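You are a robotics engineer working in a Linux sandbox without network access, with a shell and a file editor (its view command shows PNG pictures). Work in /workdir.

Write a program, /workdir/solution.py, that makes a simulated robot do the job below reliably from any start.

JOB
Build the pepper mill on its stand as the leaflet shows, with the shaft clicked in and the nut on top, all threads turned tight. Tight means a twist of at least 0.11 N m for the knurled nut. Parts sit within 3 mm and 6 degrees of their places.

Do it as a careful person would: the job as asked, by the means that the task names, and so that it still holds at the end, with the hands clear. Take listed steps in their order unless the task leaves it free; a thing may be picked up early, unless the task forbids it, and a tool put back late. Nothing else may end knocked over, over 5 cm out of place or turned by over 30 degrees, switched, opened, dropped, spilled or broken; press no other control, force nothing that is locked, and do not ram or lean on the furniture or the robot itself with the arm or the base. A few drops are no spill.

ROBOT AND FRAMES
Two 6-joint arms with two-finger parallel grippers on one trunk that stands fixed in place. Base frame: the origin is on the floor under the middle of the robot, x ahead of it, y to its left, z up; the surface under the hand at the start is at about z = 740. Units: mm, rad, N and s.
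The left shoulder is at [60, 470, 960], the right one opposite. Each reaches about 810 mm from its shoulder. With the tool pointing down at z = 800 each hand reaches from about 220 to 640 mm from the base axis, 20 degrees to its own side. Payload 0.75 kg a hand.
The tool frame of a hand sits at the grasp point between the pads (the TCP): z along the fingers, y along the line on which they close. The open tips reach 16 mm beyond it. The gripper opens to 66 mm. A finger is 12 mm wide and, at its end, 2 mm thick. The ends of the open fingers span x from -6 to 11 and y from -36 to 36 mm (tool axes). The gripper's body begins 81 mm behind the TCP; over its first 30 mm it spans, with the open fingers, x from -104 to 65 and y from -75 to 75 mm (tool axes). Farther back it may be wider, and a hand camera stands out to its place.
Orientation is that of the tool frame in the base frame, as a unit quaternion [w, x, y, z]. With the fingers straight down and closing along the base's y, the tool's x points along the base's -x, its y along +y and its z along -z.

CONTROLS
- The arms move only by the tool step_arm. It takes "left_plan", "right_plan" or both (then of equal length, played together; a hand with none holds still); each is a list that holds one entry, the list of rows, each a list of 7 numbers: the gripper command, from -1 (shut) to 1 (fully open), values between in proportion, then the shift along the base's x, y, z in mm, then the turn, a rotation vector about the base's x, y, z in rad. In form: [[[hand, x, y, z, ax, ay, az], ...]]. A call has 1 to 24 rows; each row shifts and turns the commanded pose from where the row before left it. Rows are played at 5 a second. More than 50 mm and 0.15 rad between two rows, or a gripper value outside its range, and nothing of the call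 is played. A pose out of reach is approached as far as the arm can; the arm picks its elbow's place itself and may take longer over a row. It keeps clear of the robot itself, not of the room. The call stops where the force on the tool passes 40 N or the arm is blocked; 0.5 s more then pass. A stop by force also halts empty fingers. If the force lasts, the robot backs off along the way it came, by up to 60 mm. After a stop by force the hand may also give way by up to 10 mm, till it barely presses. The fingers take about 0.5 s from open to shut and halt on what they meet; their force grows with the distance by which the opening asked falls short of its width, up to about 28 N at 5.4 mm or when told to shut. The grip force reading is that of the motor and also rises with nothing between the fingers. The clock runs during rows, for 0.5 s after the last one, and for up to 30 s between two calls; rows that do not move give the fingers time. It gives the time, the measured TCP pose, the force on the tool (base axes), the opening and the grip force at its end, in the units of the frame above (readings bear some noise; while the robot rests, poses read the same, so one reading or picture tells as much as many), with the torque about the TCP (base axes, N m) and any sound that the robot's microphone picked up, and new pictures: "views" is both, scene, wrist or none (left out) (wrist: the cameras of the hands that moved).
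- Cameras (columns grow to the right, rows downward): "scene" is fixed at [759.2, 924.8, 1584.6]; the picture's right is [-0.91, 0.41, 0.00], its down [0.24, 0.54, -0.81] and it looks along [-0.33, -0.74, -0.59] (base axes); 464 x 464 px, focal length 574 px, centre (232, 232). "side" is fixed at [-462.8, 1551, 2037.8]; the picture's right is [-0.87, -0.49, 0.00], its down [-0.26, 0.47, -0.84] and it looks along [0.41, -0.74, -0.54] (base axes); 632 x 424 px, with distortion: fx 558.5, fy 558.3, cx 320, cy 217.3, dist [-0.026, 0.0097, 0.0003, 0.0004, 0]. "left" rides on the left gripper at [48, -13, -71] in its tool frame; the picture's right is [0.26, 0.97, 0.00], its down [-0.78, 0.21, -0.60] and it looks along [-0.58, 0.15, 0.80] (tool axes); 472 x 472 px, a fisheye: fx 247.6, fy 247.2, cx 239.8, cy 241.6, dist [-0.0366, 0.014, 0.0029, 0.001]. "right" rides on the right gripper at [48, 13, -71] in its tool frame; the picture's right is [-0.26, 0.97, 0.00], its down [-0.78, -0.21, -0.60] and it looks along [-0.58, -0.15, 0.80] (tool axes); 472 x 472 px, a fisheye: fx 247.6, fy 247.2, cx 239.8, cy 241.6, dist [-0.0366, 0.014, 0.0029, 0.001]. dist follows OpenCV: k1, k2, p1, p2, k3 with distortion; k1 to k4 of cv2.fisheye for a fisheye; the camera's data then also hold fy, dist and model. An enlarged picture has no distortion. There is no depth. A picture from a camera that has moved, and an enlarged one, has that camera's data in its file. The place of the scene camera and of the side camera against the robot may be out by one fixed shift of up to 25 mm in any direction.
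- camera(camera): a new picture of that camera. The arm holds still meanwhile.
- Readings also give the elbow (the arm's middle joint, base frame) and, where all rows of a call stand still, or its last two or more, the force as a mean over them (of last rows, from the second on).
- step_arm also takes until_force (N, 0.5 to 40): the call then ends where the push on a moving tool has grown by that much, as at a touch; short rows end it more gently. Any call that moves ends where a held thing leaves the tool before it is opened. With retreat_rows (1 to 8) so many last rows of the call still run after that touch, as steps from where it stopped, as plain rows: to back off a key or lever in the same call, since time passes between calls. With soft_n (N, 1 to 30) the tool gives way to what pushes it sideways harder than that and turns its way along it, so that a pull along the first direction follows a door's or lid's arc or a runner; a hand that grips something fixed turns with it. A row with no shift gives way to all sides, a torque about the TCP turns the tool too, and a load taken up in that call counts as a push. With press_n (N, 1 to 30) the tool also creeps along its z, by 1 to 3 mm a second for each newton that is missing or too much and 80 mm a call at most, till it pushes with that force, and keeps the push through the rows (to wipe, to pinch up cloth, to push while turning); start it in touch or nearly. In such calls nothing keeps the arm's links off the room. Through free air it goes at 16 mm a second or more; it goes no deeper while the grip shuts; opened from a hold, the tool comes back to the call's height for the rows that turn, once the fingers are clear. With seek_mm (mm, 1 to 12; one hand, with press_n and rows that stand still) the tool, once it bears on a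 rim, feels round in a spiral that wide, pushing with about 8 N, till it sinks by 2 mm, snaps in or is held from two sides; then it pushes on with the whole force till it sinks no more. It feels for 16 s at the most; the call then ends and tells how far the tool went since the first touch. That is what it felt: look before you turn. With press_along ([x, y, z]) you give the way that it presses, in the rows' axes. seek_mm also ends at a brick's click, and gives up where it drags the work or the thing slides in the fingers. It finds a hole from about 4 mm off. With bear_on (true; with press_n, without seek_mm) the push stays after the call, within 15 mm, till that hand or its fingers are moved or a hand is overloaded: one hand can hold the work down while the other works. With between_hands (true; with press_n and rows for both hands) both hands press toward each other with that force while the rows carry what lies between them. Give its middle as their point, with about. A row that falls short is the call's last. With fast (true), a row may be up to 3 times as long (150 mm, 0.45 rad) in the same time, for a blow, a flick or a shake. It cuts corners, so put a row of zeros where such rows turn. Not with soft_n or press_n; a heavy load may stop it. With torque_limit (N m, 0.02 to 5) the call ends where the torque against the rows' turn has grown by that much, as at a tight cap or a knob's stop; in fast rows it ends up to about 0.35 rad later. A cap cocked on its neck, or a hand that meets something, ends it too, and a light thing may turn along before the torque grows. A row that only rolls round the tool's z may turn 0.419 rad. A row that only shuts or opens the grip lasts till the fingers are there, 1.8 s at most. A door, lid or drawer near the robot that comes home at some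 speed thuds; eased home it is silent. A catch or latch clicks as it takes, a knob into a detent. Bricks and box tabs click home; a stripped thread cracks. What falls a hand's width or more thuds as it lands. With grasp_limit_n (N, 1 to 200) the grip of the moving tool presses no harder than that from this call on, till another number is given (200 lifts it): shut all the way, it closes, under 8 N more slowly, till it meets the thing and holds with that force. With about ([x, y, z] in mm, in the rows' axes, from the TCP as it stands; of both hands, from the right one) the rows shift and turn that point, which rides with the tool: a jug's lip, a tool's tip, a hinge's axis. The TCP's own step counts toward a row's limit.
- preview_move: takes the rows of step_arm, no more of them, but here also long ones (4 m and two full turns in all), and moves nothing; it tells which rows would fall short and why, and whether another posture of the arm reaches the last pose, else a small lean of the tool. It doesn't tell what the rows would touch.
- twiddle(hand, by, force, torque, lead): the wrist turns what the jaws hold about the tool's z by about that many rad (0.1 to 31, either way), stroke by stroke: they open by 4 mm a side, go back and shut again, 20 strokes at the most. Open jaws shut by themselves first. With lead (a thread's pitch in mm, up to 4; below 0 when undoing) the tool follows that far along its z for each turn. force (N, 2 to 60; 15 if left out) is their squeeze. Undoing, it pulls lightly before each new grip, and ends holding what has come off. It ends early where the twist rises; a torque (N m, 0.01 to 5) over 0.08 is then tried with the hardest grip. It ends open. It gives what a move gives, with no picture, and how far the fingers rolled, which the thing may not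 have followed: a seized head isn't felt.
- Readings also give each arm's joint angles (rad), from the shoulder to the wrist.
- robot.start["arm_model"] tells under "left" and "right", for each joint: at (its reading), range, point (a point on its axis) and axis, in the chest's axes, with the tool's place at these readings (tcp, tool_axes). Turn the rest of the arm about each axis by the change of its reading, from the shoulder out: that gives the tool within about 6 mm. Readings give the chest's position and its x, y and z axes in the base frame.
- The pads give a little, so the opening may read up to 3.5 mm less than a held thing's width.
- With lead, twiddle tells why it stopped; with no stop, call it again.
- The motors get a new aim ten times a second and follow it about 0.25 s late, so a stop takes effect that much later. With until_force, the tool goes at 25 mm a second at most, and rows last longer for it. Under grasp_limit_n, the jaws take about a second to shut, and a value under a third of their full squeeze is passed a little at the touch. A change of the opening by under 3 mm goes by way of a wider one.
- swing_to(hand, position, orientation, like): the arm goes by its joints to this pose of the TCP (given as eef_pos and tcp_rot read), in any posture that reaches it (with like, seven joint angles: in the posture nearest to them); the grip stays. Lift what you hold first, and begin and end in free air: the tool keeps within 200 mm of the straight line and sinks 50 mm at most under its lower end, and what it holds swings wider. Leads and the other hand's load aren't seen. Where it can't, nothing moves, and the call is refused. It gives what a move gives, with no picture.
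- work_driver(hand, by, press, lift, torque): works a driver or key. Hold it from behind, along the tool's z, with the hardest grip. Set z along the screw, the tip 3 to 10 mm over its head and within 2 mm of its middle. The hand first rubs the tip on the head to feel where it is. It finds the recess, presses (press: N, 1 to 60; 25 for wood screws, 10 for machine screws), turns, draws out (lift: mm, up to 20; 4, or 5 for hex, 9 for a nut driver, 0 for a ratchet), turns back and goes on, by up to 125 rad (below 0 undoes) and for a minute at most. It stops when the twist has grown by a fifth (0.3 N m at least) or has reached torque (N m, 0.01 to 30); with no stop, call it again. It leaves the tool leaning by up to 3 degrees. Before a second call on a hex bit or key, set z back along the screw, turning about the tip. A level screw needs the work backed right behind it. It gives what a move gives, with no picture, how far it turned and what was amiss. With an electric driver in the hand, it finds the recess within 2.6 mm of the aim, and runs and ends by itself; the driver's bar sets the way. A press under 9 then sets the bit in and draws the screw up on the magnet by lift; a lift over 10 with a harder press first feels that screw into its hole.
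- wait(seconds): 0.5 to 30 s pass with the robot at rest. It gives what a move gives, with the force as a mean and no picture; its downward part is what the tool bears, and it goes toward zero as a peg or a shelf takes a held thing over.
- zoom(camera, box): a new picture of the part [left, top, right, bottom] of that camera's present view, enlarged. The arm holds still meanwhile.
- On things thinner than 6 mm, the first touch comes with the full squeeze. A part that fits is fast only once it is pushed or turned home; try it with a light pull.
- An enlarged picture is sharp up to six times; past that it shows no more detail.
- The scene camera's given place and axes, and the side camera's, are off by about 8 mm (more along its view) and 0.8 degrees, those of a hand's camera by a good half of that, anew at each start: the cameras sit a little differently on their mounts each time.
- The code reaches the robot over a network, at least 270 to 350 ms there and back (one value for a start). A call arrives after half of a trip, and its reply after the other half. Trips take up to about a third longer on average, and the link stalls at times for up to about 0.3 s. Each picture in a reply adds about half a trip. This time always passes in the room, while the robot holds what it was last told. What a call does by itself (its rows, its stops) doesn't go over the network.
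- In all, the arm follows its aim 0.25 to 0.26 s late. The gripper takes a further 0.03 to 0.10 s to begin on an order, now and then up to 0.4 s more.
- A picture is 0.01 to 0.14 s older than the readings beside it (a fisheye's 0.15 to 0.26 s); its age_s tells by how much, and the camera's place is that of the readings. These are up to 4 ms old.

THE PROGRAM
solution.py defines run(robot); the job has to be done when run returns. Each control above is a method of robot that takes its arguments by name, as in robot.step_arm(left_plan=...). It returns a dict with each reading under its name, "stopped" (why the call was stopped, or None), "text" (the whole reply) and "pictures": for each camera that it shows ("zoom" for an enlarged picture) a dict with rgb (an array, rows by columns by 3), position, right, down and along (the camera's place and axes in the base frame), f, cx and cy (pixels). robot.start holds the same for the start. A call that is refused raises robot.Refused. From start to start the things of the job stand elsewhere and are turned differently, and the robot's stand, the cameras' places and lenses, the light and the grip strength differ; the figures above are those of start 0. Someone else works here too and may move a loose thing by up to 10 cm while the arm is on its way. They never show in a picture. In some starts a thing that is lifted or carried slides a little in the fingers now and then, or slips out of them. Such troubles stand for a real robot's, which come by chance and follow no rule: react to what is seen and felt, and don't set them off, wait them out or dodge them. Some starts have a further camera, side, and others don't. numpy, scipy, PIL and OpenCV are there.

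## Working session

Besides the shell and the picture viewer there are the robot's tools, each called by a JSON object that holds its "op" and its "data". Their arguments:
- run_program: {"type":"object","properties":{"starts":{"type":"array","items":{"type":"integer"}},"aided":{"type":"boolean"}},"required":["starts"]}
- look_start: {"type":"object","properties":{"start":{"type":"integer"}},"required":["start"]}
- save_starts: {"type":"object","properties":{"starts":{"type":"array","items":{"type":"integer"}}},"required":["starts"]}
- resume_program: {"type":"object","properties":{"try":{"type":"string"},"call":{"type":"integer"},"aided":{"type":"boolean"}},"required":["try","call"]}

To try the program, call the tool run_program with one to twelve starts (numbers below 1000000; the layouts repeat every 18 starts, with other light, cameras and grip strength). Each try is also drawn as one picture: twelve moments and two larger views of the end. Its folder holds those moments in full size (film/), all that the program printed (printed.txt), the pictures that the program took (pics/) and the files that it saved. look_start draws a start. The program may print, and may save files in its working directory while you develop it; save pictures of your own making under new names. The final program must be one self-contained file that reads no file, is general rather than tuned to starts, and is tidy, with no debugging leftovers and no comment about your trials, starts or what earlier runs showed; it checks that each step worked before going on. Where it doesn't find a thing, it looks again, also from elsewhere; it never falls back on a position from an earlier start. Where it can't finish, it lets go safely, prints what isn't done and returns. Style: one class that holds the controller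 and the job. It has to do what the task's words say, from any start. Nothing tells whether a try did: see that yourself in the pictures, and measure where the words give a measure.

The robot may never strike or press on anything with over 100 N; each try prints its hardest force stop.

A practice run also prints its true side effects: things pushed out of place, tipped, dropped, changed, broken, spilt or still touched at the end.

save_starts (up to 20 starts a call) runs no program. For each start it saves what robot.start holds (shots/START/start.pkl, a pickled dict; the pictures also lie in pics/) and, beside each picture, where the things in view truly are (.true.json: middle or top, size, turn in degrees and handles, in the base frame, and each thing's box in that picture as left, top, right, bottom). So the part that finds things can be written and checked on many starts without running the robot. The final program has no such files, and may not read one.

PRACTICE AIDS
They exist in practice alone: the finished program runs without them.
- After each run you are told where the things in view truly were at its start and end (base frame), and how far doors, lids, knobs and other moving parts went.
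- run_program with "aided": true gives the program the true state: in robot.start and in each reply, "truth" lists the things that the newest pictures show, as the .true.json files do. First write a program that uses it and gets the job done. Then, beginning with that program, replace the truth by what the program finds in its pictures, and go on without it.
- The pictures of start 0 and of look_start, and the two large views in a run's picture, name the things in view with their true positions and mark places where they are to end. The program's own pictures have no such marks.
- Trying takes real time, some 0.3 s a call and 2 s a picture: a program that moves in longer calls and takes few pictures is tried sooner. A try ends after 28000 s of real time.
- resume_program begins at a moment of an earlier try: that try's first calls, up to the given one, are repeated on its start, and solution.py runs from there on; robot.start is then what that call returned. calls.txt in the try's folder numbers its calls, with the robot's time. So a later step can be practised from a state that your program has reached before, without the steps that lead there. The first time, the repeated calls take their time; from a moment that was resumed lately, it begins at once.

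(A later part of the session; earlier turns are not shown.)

```bash
cd /workdir; wc -l src/*.py dev/*.py; cat src/a_geo.py src/b_cal.py
```

```text
   233 src/a_geo.py
   103 src/b_cal.py
   268 src/c_shape.py
    57 src/d_parts.py
   428 src/e_find.py
    89 src/f_plan.py
   222 src/m_ctl.py
   107 src/n_plan.py
    95 src/o_pick.py
   131 src/p_put.py
    69 dev/ba.py
    62 dev/base.py
     9 dev/crop.py
    48 dev/devrun.py
    17 dev/fing.py
    12 dev/fits.py
    27 dev/fric.py
    37 dev/kfit.py
    27 dev/kin.py
    12 dev/lay.py
     7 dev/lib.py
    14 dev/mkck.py
    10 dev/ortho.py
    18 dev/ov.py
    17 dev/ov2.py
    62 dev/prof.py
    31 dev/prof2.py
    45 dev/prof3.py
    20 dev/seq.py
    14 dev/sheet.py
    11 dev/show.py
    15 dev/t_b.py
    41 dev/t_body.py
    20 dev/t_cal.py
    22 dev/t_cal2.py
    14 dev/t_conf.py
    10 dev/t_conf2.py
    12 dev/t_dbg.py
    25 dev/t_feat.py
    11 dev/t_feat2.py
    12 dev/t_fing.py
    13 dev/t_fing2.py
    37 dev/t_fing3.py
     8 dev/t_fing4.py
    15 dev/t_hand.py
    10 dev/t_id.py
    19 dev/t_loc.py
    15 dev/t_map.py
     8 dev/t_map2.py
    11 dev/t_meas.py
     7 dev/t_meas2.py
    13 dev/t_plan.py
    16 dev/t_plan2.py
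     6 dev/t_spots.py
     7 dev/t_spr.py
    19 dev/t_spr2.py
    21 dev/t_spr3.py
    11 dev/t_tip.py
     4 dev/t_wood.py
    53 dev/tour.py
  2777 total
"""Builds the pepper mill with two soft arms and their hand cameras.

Lengths are in mm. A pose is a 4 x 4 matrix in the base frame.
"""
import itertools
from types import SimpleNamespace

import cv2
import numpy as np
from scipy import ndimage
from scipy.optimize import linear_sum_assignment
from scipy.spatial import ConvexHull
from scipy.spatial.transform import Rotation

HANDS = ("left", "right")
OTHER = {"left": "right", "right": "left"}
SIDE = {"left": -1.0, "right": 1.0}
UP = np.array([0.0, 0.0, 1.0])

# ------------------------------------------------------------------ geometry


def unit(v):
    v = np.asarray(v, float)
    return v / (np.linalg.norm(v, axis=-1, keepdims=True) + 1e-12)


def pose(place=(0, 0, 0), turn=(0, 0, 0)):
    """The pose with this place and this rotation vector."""
    out = np.eye(4)
    out[:3, :3] = cv2.Rodrigues(np.array(turn, float))[0]
    out[:3, 3] = place
    return out


def turn_of(frame):
    return Rotation.from_matrix(frame[..., :3, :3]).as_rotvec()


def spin(axis, angle):
    """Turns about a coordinate axis, one for each angle."""
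    angle = np.asarray(angle, float)
    out = np.zeros(angle.shape + (4, 4)) + np.eye(4)
    i, j = (axis + 1) % 3, (axis + 2) % 3
    out[..., i, i] = out[..., j, j] = np.cos(angle)
    out[..., j, i] = np.sin(angle)
    out[..., i, j] = -np.sin(angle)
    return out


def shift(x=0.0, y=0.0, z=0.0):
    out = np.eye(4)
    out[:3, 3] = x, y, z
    return out


def inverse(frame):
    return np.linalg.inv(frame)


def apply(frame, points):
    return np.asarray(points, float) @ np.swapaxes(frame[..., :3, :3], -1, -2) + (
        frame[..., None, :3, 3] if frame.ndim > 2 else frame[:3, 3])


def nudged(frame, step):
    """The frame shifted by step[:3] and turned about its own origin by step[3:]."""
    out = pose(turn=step[3:]) @ frame
    out[:3, 3] = frame[:3, 3] + step[:3]
    return out


def gap(start, end):
    """The step that nudges start to end."""
    return np.r_[end[:3, 3] - start[:3, 3], turn_of(end @ inverse(start))]


def between(start, end, count):
    step = gap(start, end)
    return np.array([nudged(start, step * k / count) for k in range(1, count + 1)])


def aligned(frame, axis):
    """The frame turned the shortest way till its z lies along the axis."""
    normal = np.cross(frame[:3, 2], unit(axis))
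    angle = np.arctan2(np.linalg.norm(normal), frame[:3, 2] @ unit(axis))
    normal = unit(normal) if np.linalg.norm(normal) > 1e-6 else frame[:3, 0]
    return nudged(frame, np.r_[0, 0, 0, normal * angle])


def lean_of(frame):
    return np.degrees(np.arccos(np.clip(frame[2, 2], -1, 1)))


def yaw_of(frame):
    return np.arctan2(frame[1, 0] - frame[0, 1], frame[0, 0] + frame[1, 1])


def wrap(angle, period=2 * np.pi):
    return (angle + period / 2) % period - period / 2


def skew(v):
    return np.cross(np.eye(3), v[..., None, :])


def hand_turn(heading, lean, camera_on_top=True):
    """Fingers down, then leant by so many degrees toward the heading (rad)."""
    down = spin(2, heading) @ spin(1, np.pi - np.radians(lean))
    return down @ spin(2, np.pi) if camera_on_top else down


# ------------------------------------------------------------------ the arms

UPPER_ARM = np.array([59.55, 0.0, 300.0])
FOREARM = 300.0
HAND_LENGTH = 199.7
JOINT_LOW = np.array([-3.054, -1.815, 0.035, -3.054, -1.832, -3.054])
JOINT_HIGH = np.array([3.054, 1.221, 3.106, 3.054, 2.199, 3.054])
MAX_OPENING = 66.0


def shoulder_of(hand):
    return np.array([60.0, -470.0 * SIDE[hand], 960.0])


def links(hand, q):
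    """Frames of the upper arm, the forearm, the wrist and the tool."""
    q = np.asarray(q, float)
    side = SIDE[hand]
    upper = shift(*shoulder_of(hand)) @ spin(2, side * q[..., 0]) @ spin(1, q[..., 1])
    fore = upper @ shift(*UPPER_ARM) @ spin(1, q[..., 2])
    wrist = fore @ shift(z=FOREARM) @ spin(2, side * q[..., 3]) @ spin(1, q[..., 4])
    return upper, fore, wrist, wrist @ spin(2, side * q[..., 5]) @ shift(z=HAND_LENGTH)


def forward(hand, q):
    return links(hand, q)[3]


def solve_joints(hand, tool, flip):
    """Joint angles for tool poses, with the wrist bent as flip (1 or -1) says; NaN out of reach."""
    side, length = SIDE[hand], np.linalg.norm(UPPER_ARM)
    crank = np.arctan2(UPPER_ARM[0], UPPER_ARM[2])
    wrist = tool[..., :3, 3] - tool[..., :3, 2] * HAND_LENGTH - shoulder_of(hand)
    cosine = ((wrist ** 2).sum(-1) - length ** 2 - FOREARM ** 2) / (2 * length * FOREARM)
    elbow = np.arccos(np.where(np.abs(cosine) < 1, cosine, np.nan))
    lift = np.arctan2(np.hypot(wrist[..., 0], wrist[..., 1]), wrist[..., 2])
    lift = lift - np.arctan2(FOREARM * np.sin(elbow), length + FOREARM * np.cos(elbow))
    yaw = np.arctan2(wrist[..., 1], wrist[..., 0])
    rest = spin(1, -lift - elbow) @ spin(2, -yaw) @ tool
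    return np.stack([
        side * yaw, lift - crank, elbow + crank,
        side * np.arctan2(flip * rest[..., 1, 2], flip * rest[..., 0, 2]),
        flip * np.arccos(np.clip(rest[..., 2, 2], -1, 1)),
        side * np.arctan2(flip * rest[..., 2, 1], -flip * rest[..., 2, 0])], -1)


def within_range(q, margin=0.08):
    return ((q > JOINT_LOW + margin) & (q < JOINT_HIGH - margin)).all(-1)


def loads(hand, q):
    """The lever of the hand's weight about each joint, in units of 100 mm."""
    upper, fore, wrist, tool = links(hand, q)
    weight = tool[..., :3, 3] - 100 * tool[..., :3, 2] - 30 * tool[..., :3, 0]
    hinges = [(upper, 1), (fore, 1), (fore, 2), (wrist, 1), (tool, 2)]
    levers = [np.cross(weight - f[..., :3, 3], f[..., :3, k])[..., 2] / 100 for f, k in hinges]
    return np.stack([0 * levers[0]] + levers, -1) * [1, 1, 1, SIDE[hand], 1, SIDE[hand]]


def dead_band(hand, q):
    """Middle and half width of the range in which each joint rests beside its command."""
    load = loads(hand, q)
    middle = load * [0, 4.4, 2.2, 2.0, 2.0, 2.0]
    half = np.abs(load) * [0, 3.9, 1.9, 0, 0, 0] + [2.3, 0, 0, 2.8, 4.0, 3.0]
    return middle / 1000, half / 1000


# ------------------------------------------------------------------ cameras


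def camera_frame(picture):
    frame = np.eye(4)
    u, _, v = np.linalg.svd(np.stack([picture[k] for k in ("right", "down", "along")], 1))
    frame[:3, :3] = u @ v
    frame[:3, 3] = picture["position"]
    return frame


def fisheye_radius(angle, dist):
    return angle * (1 + sum(k * angle ** (2 * n + 2) for n, k in enumerate(dist)))


def project(view, points):
    """Pixels (column, row) of points in the base frame."""
    frame = view["frame"]
    local = (np.asarray(points, float) - frame[:3, 3]) @ frame[:3, :3]
    if view.get("model") == "fisheye":
        off = np.linalg.norm(local[..., :2], axis=-1, keepdims=True) + 1e-9
        angle = np.minimum(np.arctan2(off, local[..., 2:]), 1.5)
        flat = local[..., :2] / off * fisheye_radius(angle, view["dist"])
    else:
        flat = local[..., :2] / np.maximum(local[..., 2:], 1e-3)
    return flat * [view["f"], view.get("fy", view["f"])] + [view["cx"] - 0.5, view["cy"] - 0.5]


def bearings(view, pixels):
    """Unit rays through pixels, in the camera's axes."""
    flat = np.asarray(pixels, float) - [view["cx"] - 0.5, view["cy"] - 0.5]
    flat = flat / [view["f"], view.get("fy", view["f"])]
    if view.get("model") != "fisheye":
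        return unit(np.concatenate([flat, np.ones_like(flat[..., :1])], -1))
    radius = np.linalg.norm(flat, axis=-1, keepdims=True) + 1e-9
    angle = radius
    for _ in range(6):
        angle = angle * radius / fisheye_radius(angle, view["dist"])
    return np.concatenate([flat / radius * np.sin(angle), np.cos(angle)], -1)


def on_plane(view, pixels, height):
    """Where the rays through pixels meet the level plane at this height."""
    eye = view["frame"][:3, 3]
    rays = bearings(view, pixels) @ view["frame"][:3, :3].T
    return eye + rays * (height - eye[2]) / np.minimum(rays[..., 2:], -1e-3)


def sample(image, pixels):
    """The image's values at pixels (an array of rows by columns by 2)."""
    return cv2.remap(image, pixels.astype(np.float32), None, cv2.INTER_LINEAR,
                     borderMode=cv2.BORDER_REPLICATE)


# ------------------------------------------------------------------ self-calibration

# An arm's errors: six joint zeros, the bend of five joints under load, the camera's mount.
ERROR_SPREAD = np.r_[np.radians([1, 1, 1, 3, 3, 3]), np.radians([0.05, 0.05, 0.1, 0.1, 0.1]),
                     4, 4, 4, np.radians([0.5, 0.5, 0.5])]


def true_joints(hand, q, errors):
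    return q + errors[:6] + loads(hand, q) * np.r_[0, errors[6:11]]


def true_camera(view, errors):
    """Where a hand's camera was for this view, given the errors of its arm."""
    hand, q = view["hand"], view["q"]
    tool = forward(hand, true_joints(hand, q, errors))
    return tool @ nudged(inverse(forward(hand, q)) @ view["read"], errors[11:])


def feature_tracks(views):
    """Rows of (view, point, ray in the camera's axes) for spots that several views show."""
    sift, matcher = cv2.SIFT_create(900, contrastThreshold=0.012), cv2.BFMatcher()
    rays, marks = [], []
    for view in views:
        spots, mark = sift.detectAndCompute(cv2.cvtColor(view["rgb"], cv2.COLOR_RGB2GRAY), view["free"])
        rays.append(bearings(view, np.array([s.pt for s in spots]) - 0.25))
        marks.append(np.sqrt(mark / mark.sum(1, keepdims=True)))
    group = {}

    def root(key):
        while group.setdefault(key, key) != key:
            key = group[key]
        return key

    for i, j in itertools.combinations(range(len(views)), 2):
        first, second = views[i]["read"], views[j]["read"]
        pairs = np.array([(a.queryIdx, a.trainIdx) for a, b in matcher.knnMatch(marks[i], marks[j], 2)
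                          if a.distance < 0.8 * b.distance], int).reshape(-1, 2)
        a, b = rays[i][pairs[:, 0]], rays[j][pairs[:, 1]]
        normal = unit(np.cross(second[:3, 3] - first[:3, 3], a @ first[:3, :3].T))
        near = np.abs((normal * (b @ second[:3, :3].T)).sum(1)) < 0.2
        if near.sum() < 14:
            continue
        a, b = a[near], b[near]
        good = cv2.findEssentialMat(a[:, :2] / a[:, 2:], b[:, :2] / b[:, 2:], np.eye(3),
                                    cv2.USAC_DEFAULT, 0.999, 0.003)[1]
        if good is not None and good.sum() >= 12:
            for u, v in pairs[near][good[:, 0] > 0]:
                group[root((i, u))] = root((j, v))
    tracks = {}
    for key in list(group):
        tracks.setdefault(root(key), []).append(key)
    tracks = [t for t in tracks.values() if len({i for i, _ in t}) == len(t)]
    return np.array([(i, n, *rays[i][u]) for n, t in enumerate(tracks) for i, u in t]).reshape(-1, 5)


def adjust_arms(views, tracks):
    """Bundle adjustment for both arms' errors.

    Gives the errors, their covariance, the points seen and how many of them fit each view.
    """
    seen, point = tracks[:, 0].astype(int), tracks[:, 1].astype(int)
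    size, count = len(ERROR_SPREAD), point.max() + 1
    spread = np.tile(ERROR_SPREAD, 2)
    errors = np.zeros(2 * size)

    def per_point(values):
        total = np.zeros((count,) + values.shape[1:])
        np.add.at(total, point, values)
        return total

    weight = np.ones(len(tracks))
    for tolerance in (0.05, 0.03, 0.02, 0.012, 0.008, 0.005, 0.004, 0.003, 0.002, 0.002, 0.002):
        frames, slopes = np.zeros((len(views), 4, 4)), np.zeros((len(views), 6, 2 * size))
        for n, view in enumerate(views):
            own = HANDS.index(view["hand"]) * size + np.arange(size)
            frames[n] = true_camera(view, errors[own])
            for k, change in zip(own, np.diag(ERROR_SPREAD) * 0.01):
                slopes[n, :, k] = gap(frames[n], true_camera(view, errors[own] + change)) * 100
        eyes = frames[seen, :3, 3]
        rays = np.einsum("nij,nj->ni", frames[seen, :3, :3], tracks[:, 2:])
        across = np.eye(3) - rays[:, :, None] * rays[:, None, :]
        reach = np.full(len(tracks), 500.0)
        for _ in range(3):
            pull = across * (weight / reach ** 2 + 1e-14)[:, None, None]
            points = np.linalg.solve(per_point(pull) + 1e-16 * np.eye(3), per_point(pull @ eyes[:, :, None]))[..., 0]
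            reach = np.maximum(np.linalg.norm(points[point] - eyes, axis=1), 100)
            miss = unit(points[point] - eyes) - rays
            weight = 1 / (1 + (miss ** 2).sum(1) / tolerance ** 2) ** 2
        by_point = across / reach[:, None, None]
        by_error = -by_point @ slopes[seen, :3] + skew(rays) @ slopes[seen, 3:]
        trust = (weight / max(tolerance, 0.003) ** 2)[:, None, None]
        own = np.linalg.inv(per_point(by_point @ by_point * trust) + 1e-8 * np.eye(3))
        mixed = per_point(by_point @ by_error * trust)
        reduced = by_error - by_point @ (own @ mixed)[point]
        reduced, rest = [(x * np.sqrt(trust)).reshape(len(tracks) * 3, -1) for x in (reduced, miss[:, :, None])]
        covariance = np.linalg.inv(reduced.T @ reduced + np.eye(2 * size))
        errors -= spread * (covariance @ (reduced.T @ rest[:, 0] + errors / spread))
    fits = weight > 0.25
    firm = np.bincount(point[fits], minlength=count) >= 3
    return (dict(zip(HANDS, errors.reshape(2, size))), covariance, points[firm],
            np.bincount(seen[fits], minlength=len(views)))
```

```bash
cd /workdir; cat src/c_shape.py src/d_parts.py
```

```text
# ------------------------------------------------------------------ shapes and their edges

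GRAIN = 0.25
RING = np.linspace(0, 2 * np.pi, 64, endpoint=False)


# A finger's corners, from its pad outward: as the room that it needs, and as the camera sees it.
FINGER = np.array([(x, y, z) for z, *xs, thick in ((16.5, -6.5, 11.5, 3.5), (-62, -20, 29, 26))
                   for x in xs for y in (0, thick)])
FINGER_PLANES = np.unique(ConvexHull([(-2.3, 0, 16.3), (9.6, 0, 16.3), (-2.3, 1.8, 16.3), (9.6, 1.8, 16.3),
                                      (-19.5, 2.5, -62), (28, 11, -62), (-19.5, 32, -62), (28, 32, -62)]
                                     ).equations.round(4), axis=0)


def revolved(r, z, angle):
    return np.stack(np.broadcast_arrays(r * np.cos(angle), r * np.sin(angle), z), -1)


def square(width, z, depth=None):
    """The corners of a closed level rectangle round the axis."""
    x, y = width / 2, (depth or width) / 2
    return [(x, y, z), (-x, y, z), (-x, -y, z), (x, -y, z), (x, y, z)]


def solid(outline, wires=(), plain=(), clear=False):
    """A turned part from its half section (r, z; counter-clockwise), with straight edges (wires) added.

    Sides of the section listed in plain hide what lies behind them but show no edge of their own.
    """
    outline = np.reshape(outline, (-1, 2)).astype(float)
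    sides = np.roll(outline, -1, 0) - outline
    normals = unit(sides[:, ::-1] * [1, -1])
    sharp = (normals * np.roll(normals, 1, 0)).sum(1) < 0.82
    blended = unit(normals + np.roll(normals, 1, 0))
    skin = []
    for k, side in enumerate(sides):
        if k not in plain and max(outline[k, 0], outline[k, 0] + side[0]) > 0:
            ends = [normals[k] if sharp[n] else blended[n] for n in (k, (k + 1) % len(sides))]
            share = np.linspace(0, 1, int(np.linalg.norm(side) / np.clip(outline[:, 0].max() / 10, 0.6, 2)) + 2)[:, None]
            skin.append(np.hstack([outline[k] + share * side, unit(ends[0] * (1 - share) + ends[1] * share),
                                   k + 0 * share]))
    edges, tangents = [np.zeros((0, 3))], [np.zeros((0, 3))]
    for k, (r, z) in enumerate(outline):
        if sharp[k] and r > 0 and not {k, (k - 1) % len(sides)} & set(plain):
            around = RING[::1 if r > 9 else 2]
            edges.append(revolved(r, z, around))
            tangents.append(revolved(1, 0, around + np.pi / 2))
    for wire in wires:
        for a, b in itertools.pairwise(np.array(wire, float)):
            count = int(np.clip(np.linalg.norm(b - a) / 1.2, 2, 40))
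            edges.append(a + (b - a) * np.linspace(0.12, 0.88, count)[:, None])
            tangents.append(np.tile(unit(b - a), (count, 1)))
    radius, height = outline.max(0)
    section = np.zeros((int(height / GRAIN) + 6, int(radius / GRAIN) + 4), np.uint8)
    cv2.fillPoly(section, [np.round((outline / GRAIN + [0, 2]) * 16).astype(np.int32)], 1, shift=4)
    section = cv2.erode(section, np.ones((5, 5))).astype(bool) & (not clear)
    return SimpleNamespace(outline=outline, radius=radius, height=height, section=section, wired=len(wires) > 0,
                           skin=np.vstack(skin + [np.zeros((0, 5))]), edges=np.vstack(edges),
                           tangents=np.vstack(tangents))


def hidden_by(shape, frame, points, eye):
    """Which points the shape hides from the eye."""
    local, eye = apply(inverse(frame), points), apply(inverse(frame), eye)
    rays = unit(eye - local)
    top = (shape.height * (rays[:, 2] > 0) - local[:, 2]) / (rays[:, 2] + 1e-9)
    flat = (rays[:, :2] ** 2).sum(1) + 1e-9
    nearest = -(local[:, :2] * rays[:, :2]).sum(1) / flat
    chord = np.sqrt(np.maximum(nearest ** 2 - ((local[:, :2] ** 2).sum(1) - shape.radius ** 2) / flat, 0))
    first = np.maximum.reduce([nearest - chord, top - shape.height / (np.abs(rays[:, 2]) + 1e-9), 0 * top + 0.6])
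    last = np.maximum(np.minimum(nearest + chord, top), first)
    steps = first[:, None] + (last - first)[:, None] * np.linspace(0, 1, 28) ** 1.5
    x, y, z = (local[:, k, None] + rays[:, k, None] * steps for k in range(3))
    rows, columns = shape.section.shape
    return shape.section[np.clip(z / GRAIN + 2.5, 0, rows - 1).astype(int),
                         np.minimum(np.sqrt(x * x + y * y) / GRAIN + 0.5, columns - 1).astype(int)].any(1)


def behind_fingers(view, points):
    """Which points the fingers of the hand that took the view hide."""
    back = inverse(view["tool"])
    local, eye = apply(back, points), apply(back, view["frame"][:3, 3])
    hidden = np.zeros(local.shape[:-1], bool)
    for side in (1, -1):
        normals = FINGER_PLANES[:, :3] * [1, side, 1]
        levels = FINGER_PLANES[:, 3] - FINGER_PLANES[:, 1] * (view["opening"] / 2 + 0.5 + 0.8 * side)
        near, far = normals @ eye + levels, local @ normals.T + levels
        cut = near / (near - far + 1e-9)
        hidden |= np.where(far < near, cut, 0).max(-1) < np.where(far >= near, cut, 1).min(-1).clip(max=1)
    return hidden


def in_picture(view, pixels, border=3):
    return ((pixels > border) & (pixels < np.array(view["rgb"].shape[1::-1]) - 1 - border)).all(-1)


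def in_sight(view, points):
    """Which points the view shows, clear of the fingers and of what they hold."""
    flat = np.reshape(points, (-1, 3))
    clear = in_picture(view, project(view, flat)) & ~behind_fingers(view, flat)
    clear &= np.linalg.norm(flat - view["frame"][:3, 3], axis=1) > 45
    for shape, frame in view.get("blockers", ()):
        clear &= ~hidden_by(shape, frame, flat, view["frame"][:3, 3])
    return clear.reshape(np.shape(points)[:-1])


def free_pixels(view):
    """A mask of the pixels that show the room and not the hand."""
    rows, columns = view["rgb"].shape[:2]
    rays = bearings(view, np.dstack(np.meshgrid(np.arange(2, columns, 4), np.arange(2, rows, 4))))
    points = apply(view["frame"], rays * 300)
    free = ~behind_fingers(view, points) & (apply(inverse(view["tool"]), points)[..., 2] > 0) & (rays[..., 2] > 0.45)
    return cv2.resize(cv2.erode(free.astype(np.uint8), np.ones((7, 7))), (columns, rows),
                      interpolation=cv2.INTER_NEAREST)


def contour(shape, eye):
    """Points where the shape's skin turns away from the eye, and their tangents, in its own frame."""
    r, z, out, up, side = shape.skin.T
    distance, bearing = np.hypot(eye[0], eye[1]) + 1e-6, np.arctan2(eye[1], eye[0])
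    level = up * (eye[2] - z) - out * r
    cosine = -level / (out * distance + 1e-9)
    rows = np.flatnonzero(np.abs(cosine) < 1)
    facing = level[:, None] + out[:, None] * distance * np.cos(RING)
    k, n = np.nonzero((facing[:-1] * facing[1:] < 0) & (side[:-1] == side[1:])[:, None])
    share = (facing[k, n] / (facing[k, n] - facing[k + 1, n]))[:, None]
    spots = np.vstack([shape.skin[rows], shape.skin[rows], shape.skin[k] * (1 - share) + shape.skin[k + 1] * share])
    angles = bearing + np.r_[np.arccos(cosine[rows]), -np.arccos(cosine[rows]), RING[n]]
    points = revolved(spots[:, 0], spots[:, 1], angles)
    return points, unit(np.cross(revolved(spots[:, 2], spots[:, 3], angles), eye - points))


def visible_edges(shape, frame, view):
    """The edges that the view should show: points (base frame), their pixels and their normals there."""
    eye = view["frame"][:3, 3]
    points, tangents = contour(shape, apply(inverse(frame), eye))
    points = apply(frame, np.vstack([points, shape.edges]))
    tangents = np.vstack([tangents, shape.tangents]) @ frame[:3, :3].T
    keep = in_sight(view, points) & (np.abs((unit(points - eye) * tangents).sum(1)) < 0.97)
    keep[keep] = ~hidden_by(shape, frame, points[keep], eye)
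    points, pixels = points[keep], project(view, points[keep])
    along = unit(project(view, points + 0.05 * tangents[keep]) - pixels)
    return points, pixels, along[:, ::-1] * [1, -1]


# ------------------------------------------------------------------ fitting shapes to pictures


def redrawn(view, key, draw, factor=1.0):
    """The view with its picture changed by draw, and scaled by the factor."""
    if key not in view:
        view[key] = {k: v for k, v in view.items() if isinstance(k, str) and k not in ("slopes", "maps")}
        view[key].update({k: view[k] * factor for k in ("f", "fy", "cx", "cy") if k in view}, rgb=draw(view["rgb"]))
    return view[key]


def shrunk(view, point, size):
    """The view at about so many mm a pixel at this point."""
    factor = 2 ** (round(3 * np.log2(pixel_size(view, point) / size)) / 3)
    return view if factor > 0.75 else redrawn(view, ("shrunk", factor), lambda rgb: cv2.resize(
        rgb, None, fx=factor, fy=factor, interpolation=cv2.INTER_AREA), factor)


def slopes_of(view):
    """The colour gradients of a view, in hundredths of what counts as a faint edge."""
    if "slopes" not in view:
        tone = cv2.GaussianBlur(np.log(view["rgb"].astype(np.float32) + 30), (0, 0), 1.0)
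        slopes = [cv2.Sobel(tone, -1, n, 1 - n) for n in (1, 0)]
        faint = 2.5 * np.median(np.sqrt(sum((s * s).sum(-1) for s in slopes))) + 0.03
        view["slopes"] = [(s * (100 / faint)).astype(np.int16) for s in slopes]
    return view["slopes"]


def edge_strength(by_x, by_y, nx, ny):
    """How strongly the gradients speak for an edge with this normal; 1 for a faint one."""
    power = ((by_x * nx + by_y * ny) ** 2).sum(-1) - 2 * ((by_y * nx - by_x * ny) ** 2).sum(-1)
    return np.maximum(power, 0) / 10000


def edge_pull(view, pixels, normals, reach):
    """For each edge point, how far along its normal (pixels) the picture's edge lies, and how surely."""
    steps = np.arange(-int(2.5 * reach) - 2, int(2.5 * reach) + 3)
    spots = pixels[:, None] + steps[:, None] * normals[:, None]
    power = edge_strength(*(sample(s, spots) for s in slopes_of(view)), *normals.T[:, :, None, None])
    before, here, after = (np.sqrt(power[:, k:power.shape[1] - 2 + k]) for k in range(3))
    peak = (here > before) & (here >= after)
    offset = steps[1:-1] + peak * (after - before) / (4 * here - 2 * before - 2 * after + 1e-6)
    weight = peak * here ** 2 / (1 + here ** 2) * np.exp(-0.5 * (offset / reach) ** 2)
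    sure = weight.max(1)
    weight = weight * np.sqrt(here)
    return (weight * offset).sum(1) / (weight.sum(1) + 1e-9), sure


def pixel_size(view, point):
    return np.linalg.norm(point - view["frame"][:3, 3], axis=-1) / view["f"]


def fit(shape, frame, views, prior=None, reaches=(1.6, 1.2, 0.9, 0.7, 0.5, 0.4, 0.3, 0.3), slack=0.002):
    """Moves the frame till the shape's edges lie on those of the views, whose aim may be out by slack (rad).

    The prior gives, for a frame, its misfits in units of their tolerance. The search reaches so many mm,
    round by round. Gives the frame and the share of its edges that the views bear out.
    """
    probes = np.diag([0.05, 0.05, 0.05, 0.002, 0.002, 0.002])
    stiffness = np.repeat([1 / (slack * view["f"]) ** 2 for view in views], 2)
    aims, shares = np.zeros(len(stiffness)), []
    for reach in reaches:
        normal, pull = np.diag(np.r_[0.01, 0.01, 0.01, 8, 8, 8, stiffness]), np.r_[np.zeros(6), -stiffness * aims]
        moves = np.array([nudged(frame, probe) for probe in probes])
        shares = []
        for n, view in enumerate(views):
            points, pixels, normals = visible_edges(shape, frame, view)
            if len(points) < 12:
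                continue
            size = pixel_size(view, points.mean(0))
            offset, sure = edge_pull(view, pixels + aims[2 * n:2 * n + 2], normals, max(reach / size, 0.9))
            slope = np.zeros((len(points), len(pull)))
            moved = project(view, apply(moves @ inverse(frame), points)) - pixels
            slope[:, :6] = (moved * normals).sum(-1).T / np.diag(probes)
            slope[:, 6 + 2 * n:8 + 2 * n] = normals
            weight = sure * min(1, 60 / len(points)) / (0.2 + (0.15 / size) ** 2)
            normal += slope.T @ (slope * weight[:, None])
            pull += 1.4 * slope.T @ (weight * offset)
            shares.append(sure)
        if prior is not None:
            misfit = np.atleast_1d(prior(frame))
            slope = (np.array([np.atleast_1d(prior(move)) for move in moves]) - misfit).T / np.diag(probes)
            normal[:6, :6] += slope.T @ slope
            pull[:6] -= slope.T @ misfit
        step = np.linalg.solve(normal, pull)
        frame, aims = nudged(frame, step[:6]), aims + step[6:]
    return frame, float(np.concatenate(shares).mean()) if shares else 0.0


def edge_maps(view):
    """For eight directions of the normal, how surely (in per cent) each pixel lies on such an edge."""
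    if "maps" not in view:
        maps = []
        for angle in np.arange(8, dtype=np.float32) * np.float32(np.pi / 8):
            power = edge_strength(*slopes_of(view), np.cos(angle), np.sin(angle))
            strength = power / (0.6 + power)
            maps.append(strength - 0.8 * cv2.GaussianBlur(strength, (0, 0), 6))
        view["maps"] = np.rint(100 * np.array(maps)).astype(np.int8)
    return view["maps"]


def sweep(shape, frame, views, shifts, doubt=30):
    """How well the views bear out the shape's edges at each of these shifts of the frame.

    So many edge points (doubt) are counted as missing, so that a pose that shows more edges wins.
    """
    total, count = np.zeros(len(shifts)), 0
    for view in views:
        points, pixels, normals = visible_edges(shape, frame, view)
        if len(points) == 0:
            continue
        middle = points.mean(0)
        moved = np.rint(project(view, middle + shifts) - project(view, middle)).astype(np.int32)
        pixels, maps = np.rint(pixels).astype(np.int32), edge_maps(view)
        layer = np.rint(np.arctan2(normals[:, 1], normals[:, 0]) * 8 / np.pi).astype(np.int32) % 8
        rows, columns = maps.shape[1:]
        start = np.unique((layer * rows + pixels[:, 1]) * columns + pixels[:, 0])
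        some = start[::len(start) // 110 + 1, None]
        total += maps.take(some + (moved[:, 1] * columns + moved[:, 0]), mode="clip").mean(0) * len(start)
        count += len(start)
    return total / (count + doubt) / 100


# ------------------------------------------------------------------ the parts

TABLE = 740.0
BOARD = 10.0
SOCKET = [16.7, 5, 20.8, 5, 20.8, 0]
ROD = 5.2


def spigot(z):
    return [20.3, z, 20.3, z + 4, 19.3, z + 5, 16.7, z + 5]


SHAPES = {
    "stand": solid([0, 0, 89, 0, 89, 22, 0, 22], [square(15.2, 22), square(138.5, 22, 108.5)], (0, 1, 2), True),
    "shaft": solid([0, 0, 7, 0, 7, 10, 26, 10, 26, 14, 9, 14, 6.5, 28, 2.6, 28, 2.6, 205, 2.5, 205, 2.5, 219,
                    1.6, 220, 0, 220],
                   [[(x, y, z), (x, y, z + 35)] for x, y, _ in square(ROD, 0)[:4] for z in range(30, 205, 35)]
                   + [square(ROD, 205)], (1, 6, 7, 8)),
    "ring": solid([9.5, 0.9, 12, 0, 13.5, 0, 16, 0.9, 16, 13.1, 13.5, 14, 12, 14, 9.5, 13.1]),
    "spring": solid([4.5, 0.5, 5.9, 0.5, 5.9, 21.3, 4.5, 21.3]),
    "foot": solid([16.7, 0, 27.8, 0, 28.2, 4, 28.2, 25, 27.4, 32, 25.7, 35, 23.7, 36] + spigot(36)),
    "band": solid(SOCKET + [26, 0, 27.3, 2.5, 27.8, 7, 27.3, 11, 25.8, 13.6] + spigot(14)),
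    "waist": solid(SOCKET + [26.6, 0, 23.4, 10, 22.3, 22.5, 23.1, 35, 25.7, 45] + spigot(45)),
    "window": solid(SOCKET + [26.8, 0, 26.8, 24, 20.3, 24, 20.3, 29, 16.7, 29], clear=True),
    "shoulder": solid(SOCKET + [26.7, 0, 27.7, 5, 28.1, 10, 27.5, 18, 25.4, 26, 23.2, 29, 21.3, 30, 17.7, 30,
                                16.7, 29]),
    "bush": solid([4.1, 0, 15.6, 0, 15.6, 8, 19.5, 8, 19.5, 15.3, 18, 16, 4.1, 16]),
    "plate": solid([2.8, 0, 13, 0, 13, 3, 7, 3, 7, 11.6, 5.5, 12, 2.8, 12], [square(5.7, 12), square(5.7, 0)], (6,)),
    "head": solid([4, 5, 14, 5, 14, 0, 20, 0, 24.3, 4.5, 26.9, 12, 27.9, 19, 27.2, 27.5, 24.6, 34, 20.4, 40,
                   14, 44.3, 9, 46, 4, 46]),
    "nut": solid([2.7, 1.2, 3.8, 0, 7, 0, 7, 3.8, 10.8, 3.8, 10.8, 12.8, 10, 13.2, 9, 16.2, 4.6, 17.6, 0, 18,
                  0, 12, 2.7, 12]),
}
# The order of the leaflet, and how high each part sits on the shaft (the shaft: on the stand).
SEATS = {"shaft": 12, "ring": 14, "spring": 28, "foot": 14, "band": 50, "waist": 64, "window": 109,
         "shoulder": 133, "bush": 155, "plate": 171, "head": 163, "nut": 209}
TIP = solid([0, 185, 2.6, 185, 2.6, 205, 2.5, 205, 2.5, 219, 1.6, 220, 0, 220],
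            [[(x, y, 185), (x, y, 205)] for x, y, _ in square(ROD, 0)[:4]] + [square(ROD, 205)], (0, 1, 2))
# The shaft as it blocks the view.
SCREEN = solid([0, 8, 27, 8, 27, 16, 10, 16, 5.5, 32, 5.5, 222, 0, 222])
BOARD_EDGES = solid([0, 0, 175, 0, 175, BOARD, 0, BOARD], [square(300, BOARD, 180)], (0, 1, 2), True)
BLOCK_EDGES = solid([0, 0, 40, 0, 40, 12, 0, 12], [square(56, 12), square(15.2, 12)], (0, 1, 2), True)
# What stands on the works board: place, half width and height.
BOARD_FITTINGS = ((103, 43, 28, 12), (104, -42, 2, 12), (-94, -48, 3, 12))

# Brightness, redness and blueness of each part against the table, and how widely they vary.
COLOURS = {
    "stand": (-0.27, -0.19, 0.25, 1), "shaft": (-0.05, -0.15, 0.18, 2), "ring": (0.22, -0.135, 0.16, 1),
    "spring": (-0.2, -0.1, 0.14, 1.2), "foot": (-0.52, 0.06, 0.03, 1.2), "band": (0.27, -0.04, -0.04, 1),
    "waist": (-0.55, 0.38, -0.2, 1.2), "window": (0.33, -0.07, 0.115, 1), "shoulder": (-0.45, 0.19, 0.28, 1.3),
    "bush": (-0.7, -0.155, 0.2, 1), "plate": (-0.15, 0.09, -0.72, 1.2), "head": (-0.2, 0.38, -0.2, 1),
    "nut": (0.0, -0.14, 0.18, 1.2)}
# The edge score of a good match, from afar and from near by.
GOOD_SCORES = {
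    "stand": (0.5, 0.38), "shaft": (0.38, 0.38), "ring": (0.49, 0.38), "spring": (0.36, 0.25), "foot": (0.33, 0.34),
    "band": (0.36, 0.33), "waist": (0.34, 0.31), "window": (0.19, 0.22), "shoulder": (0.36, 0.3), "bush": (0.5, 0.33),
    "plate": (0.4, 0.33), "head": (0.39, 0.29), "nut": (0.39, 0.25)}
```

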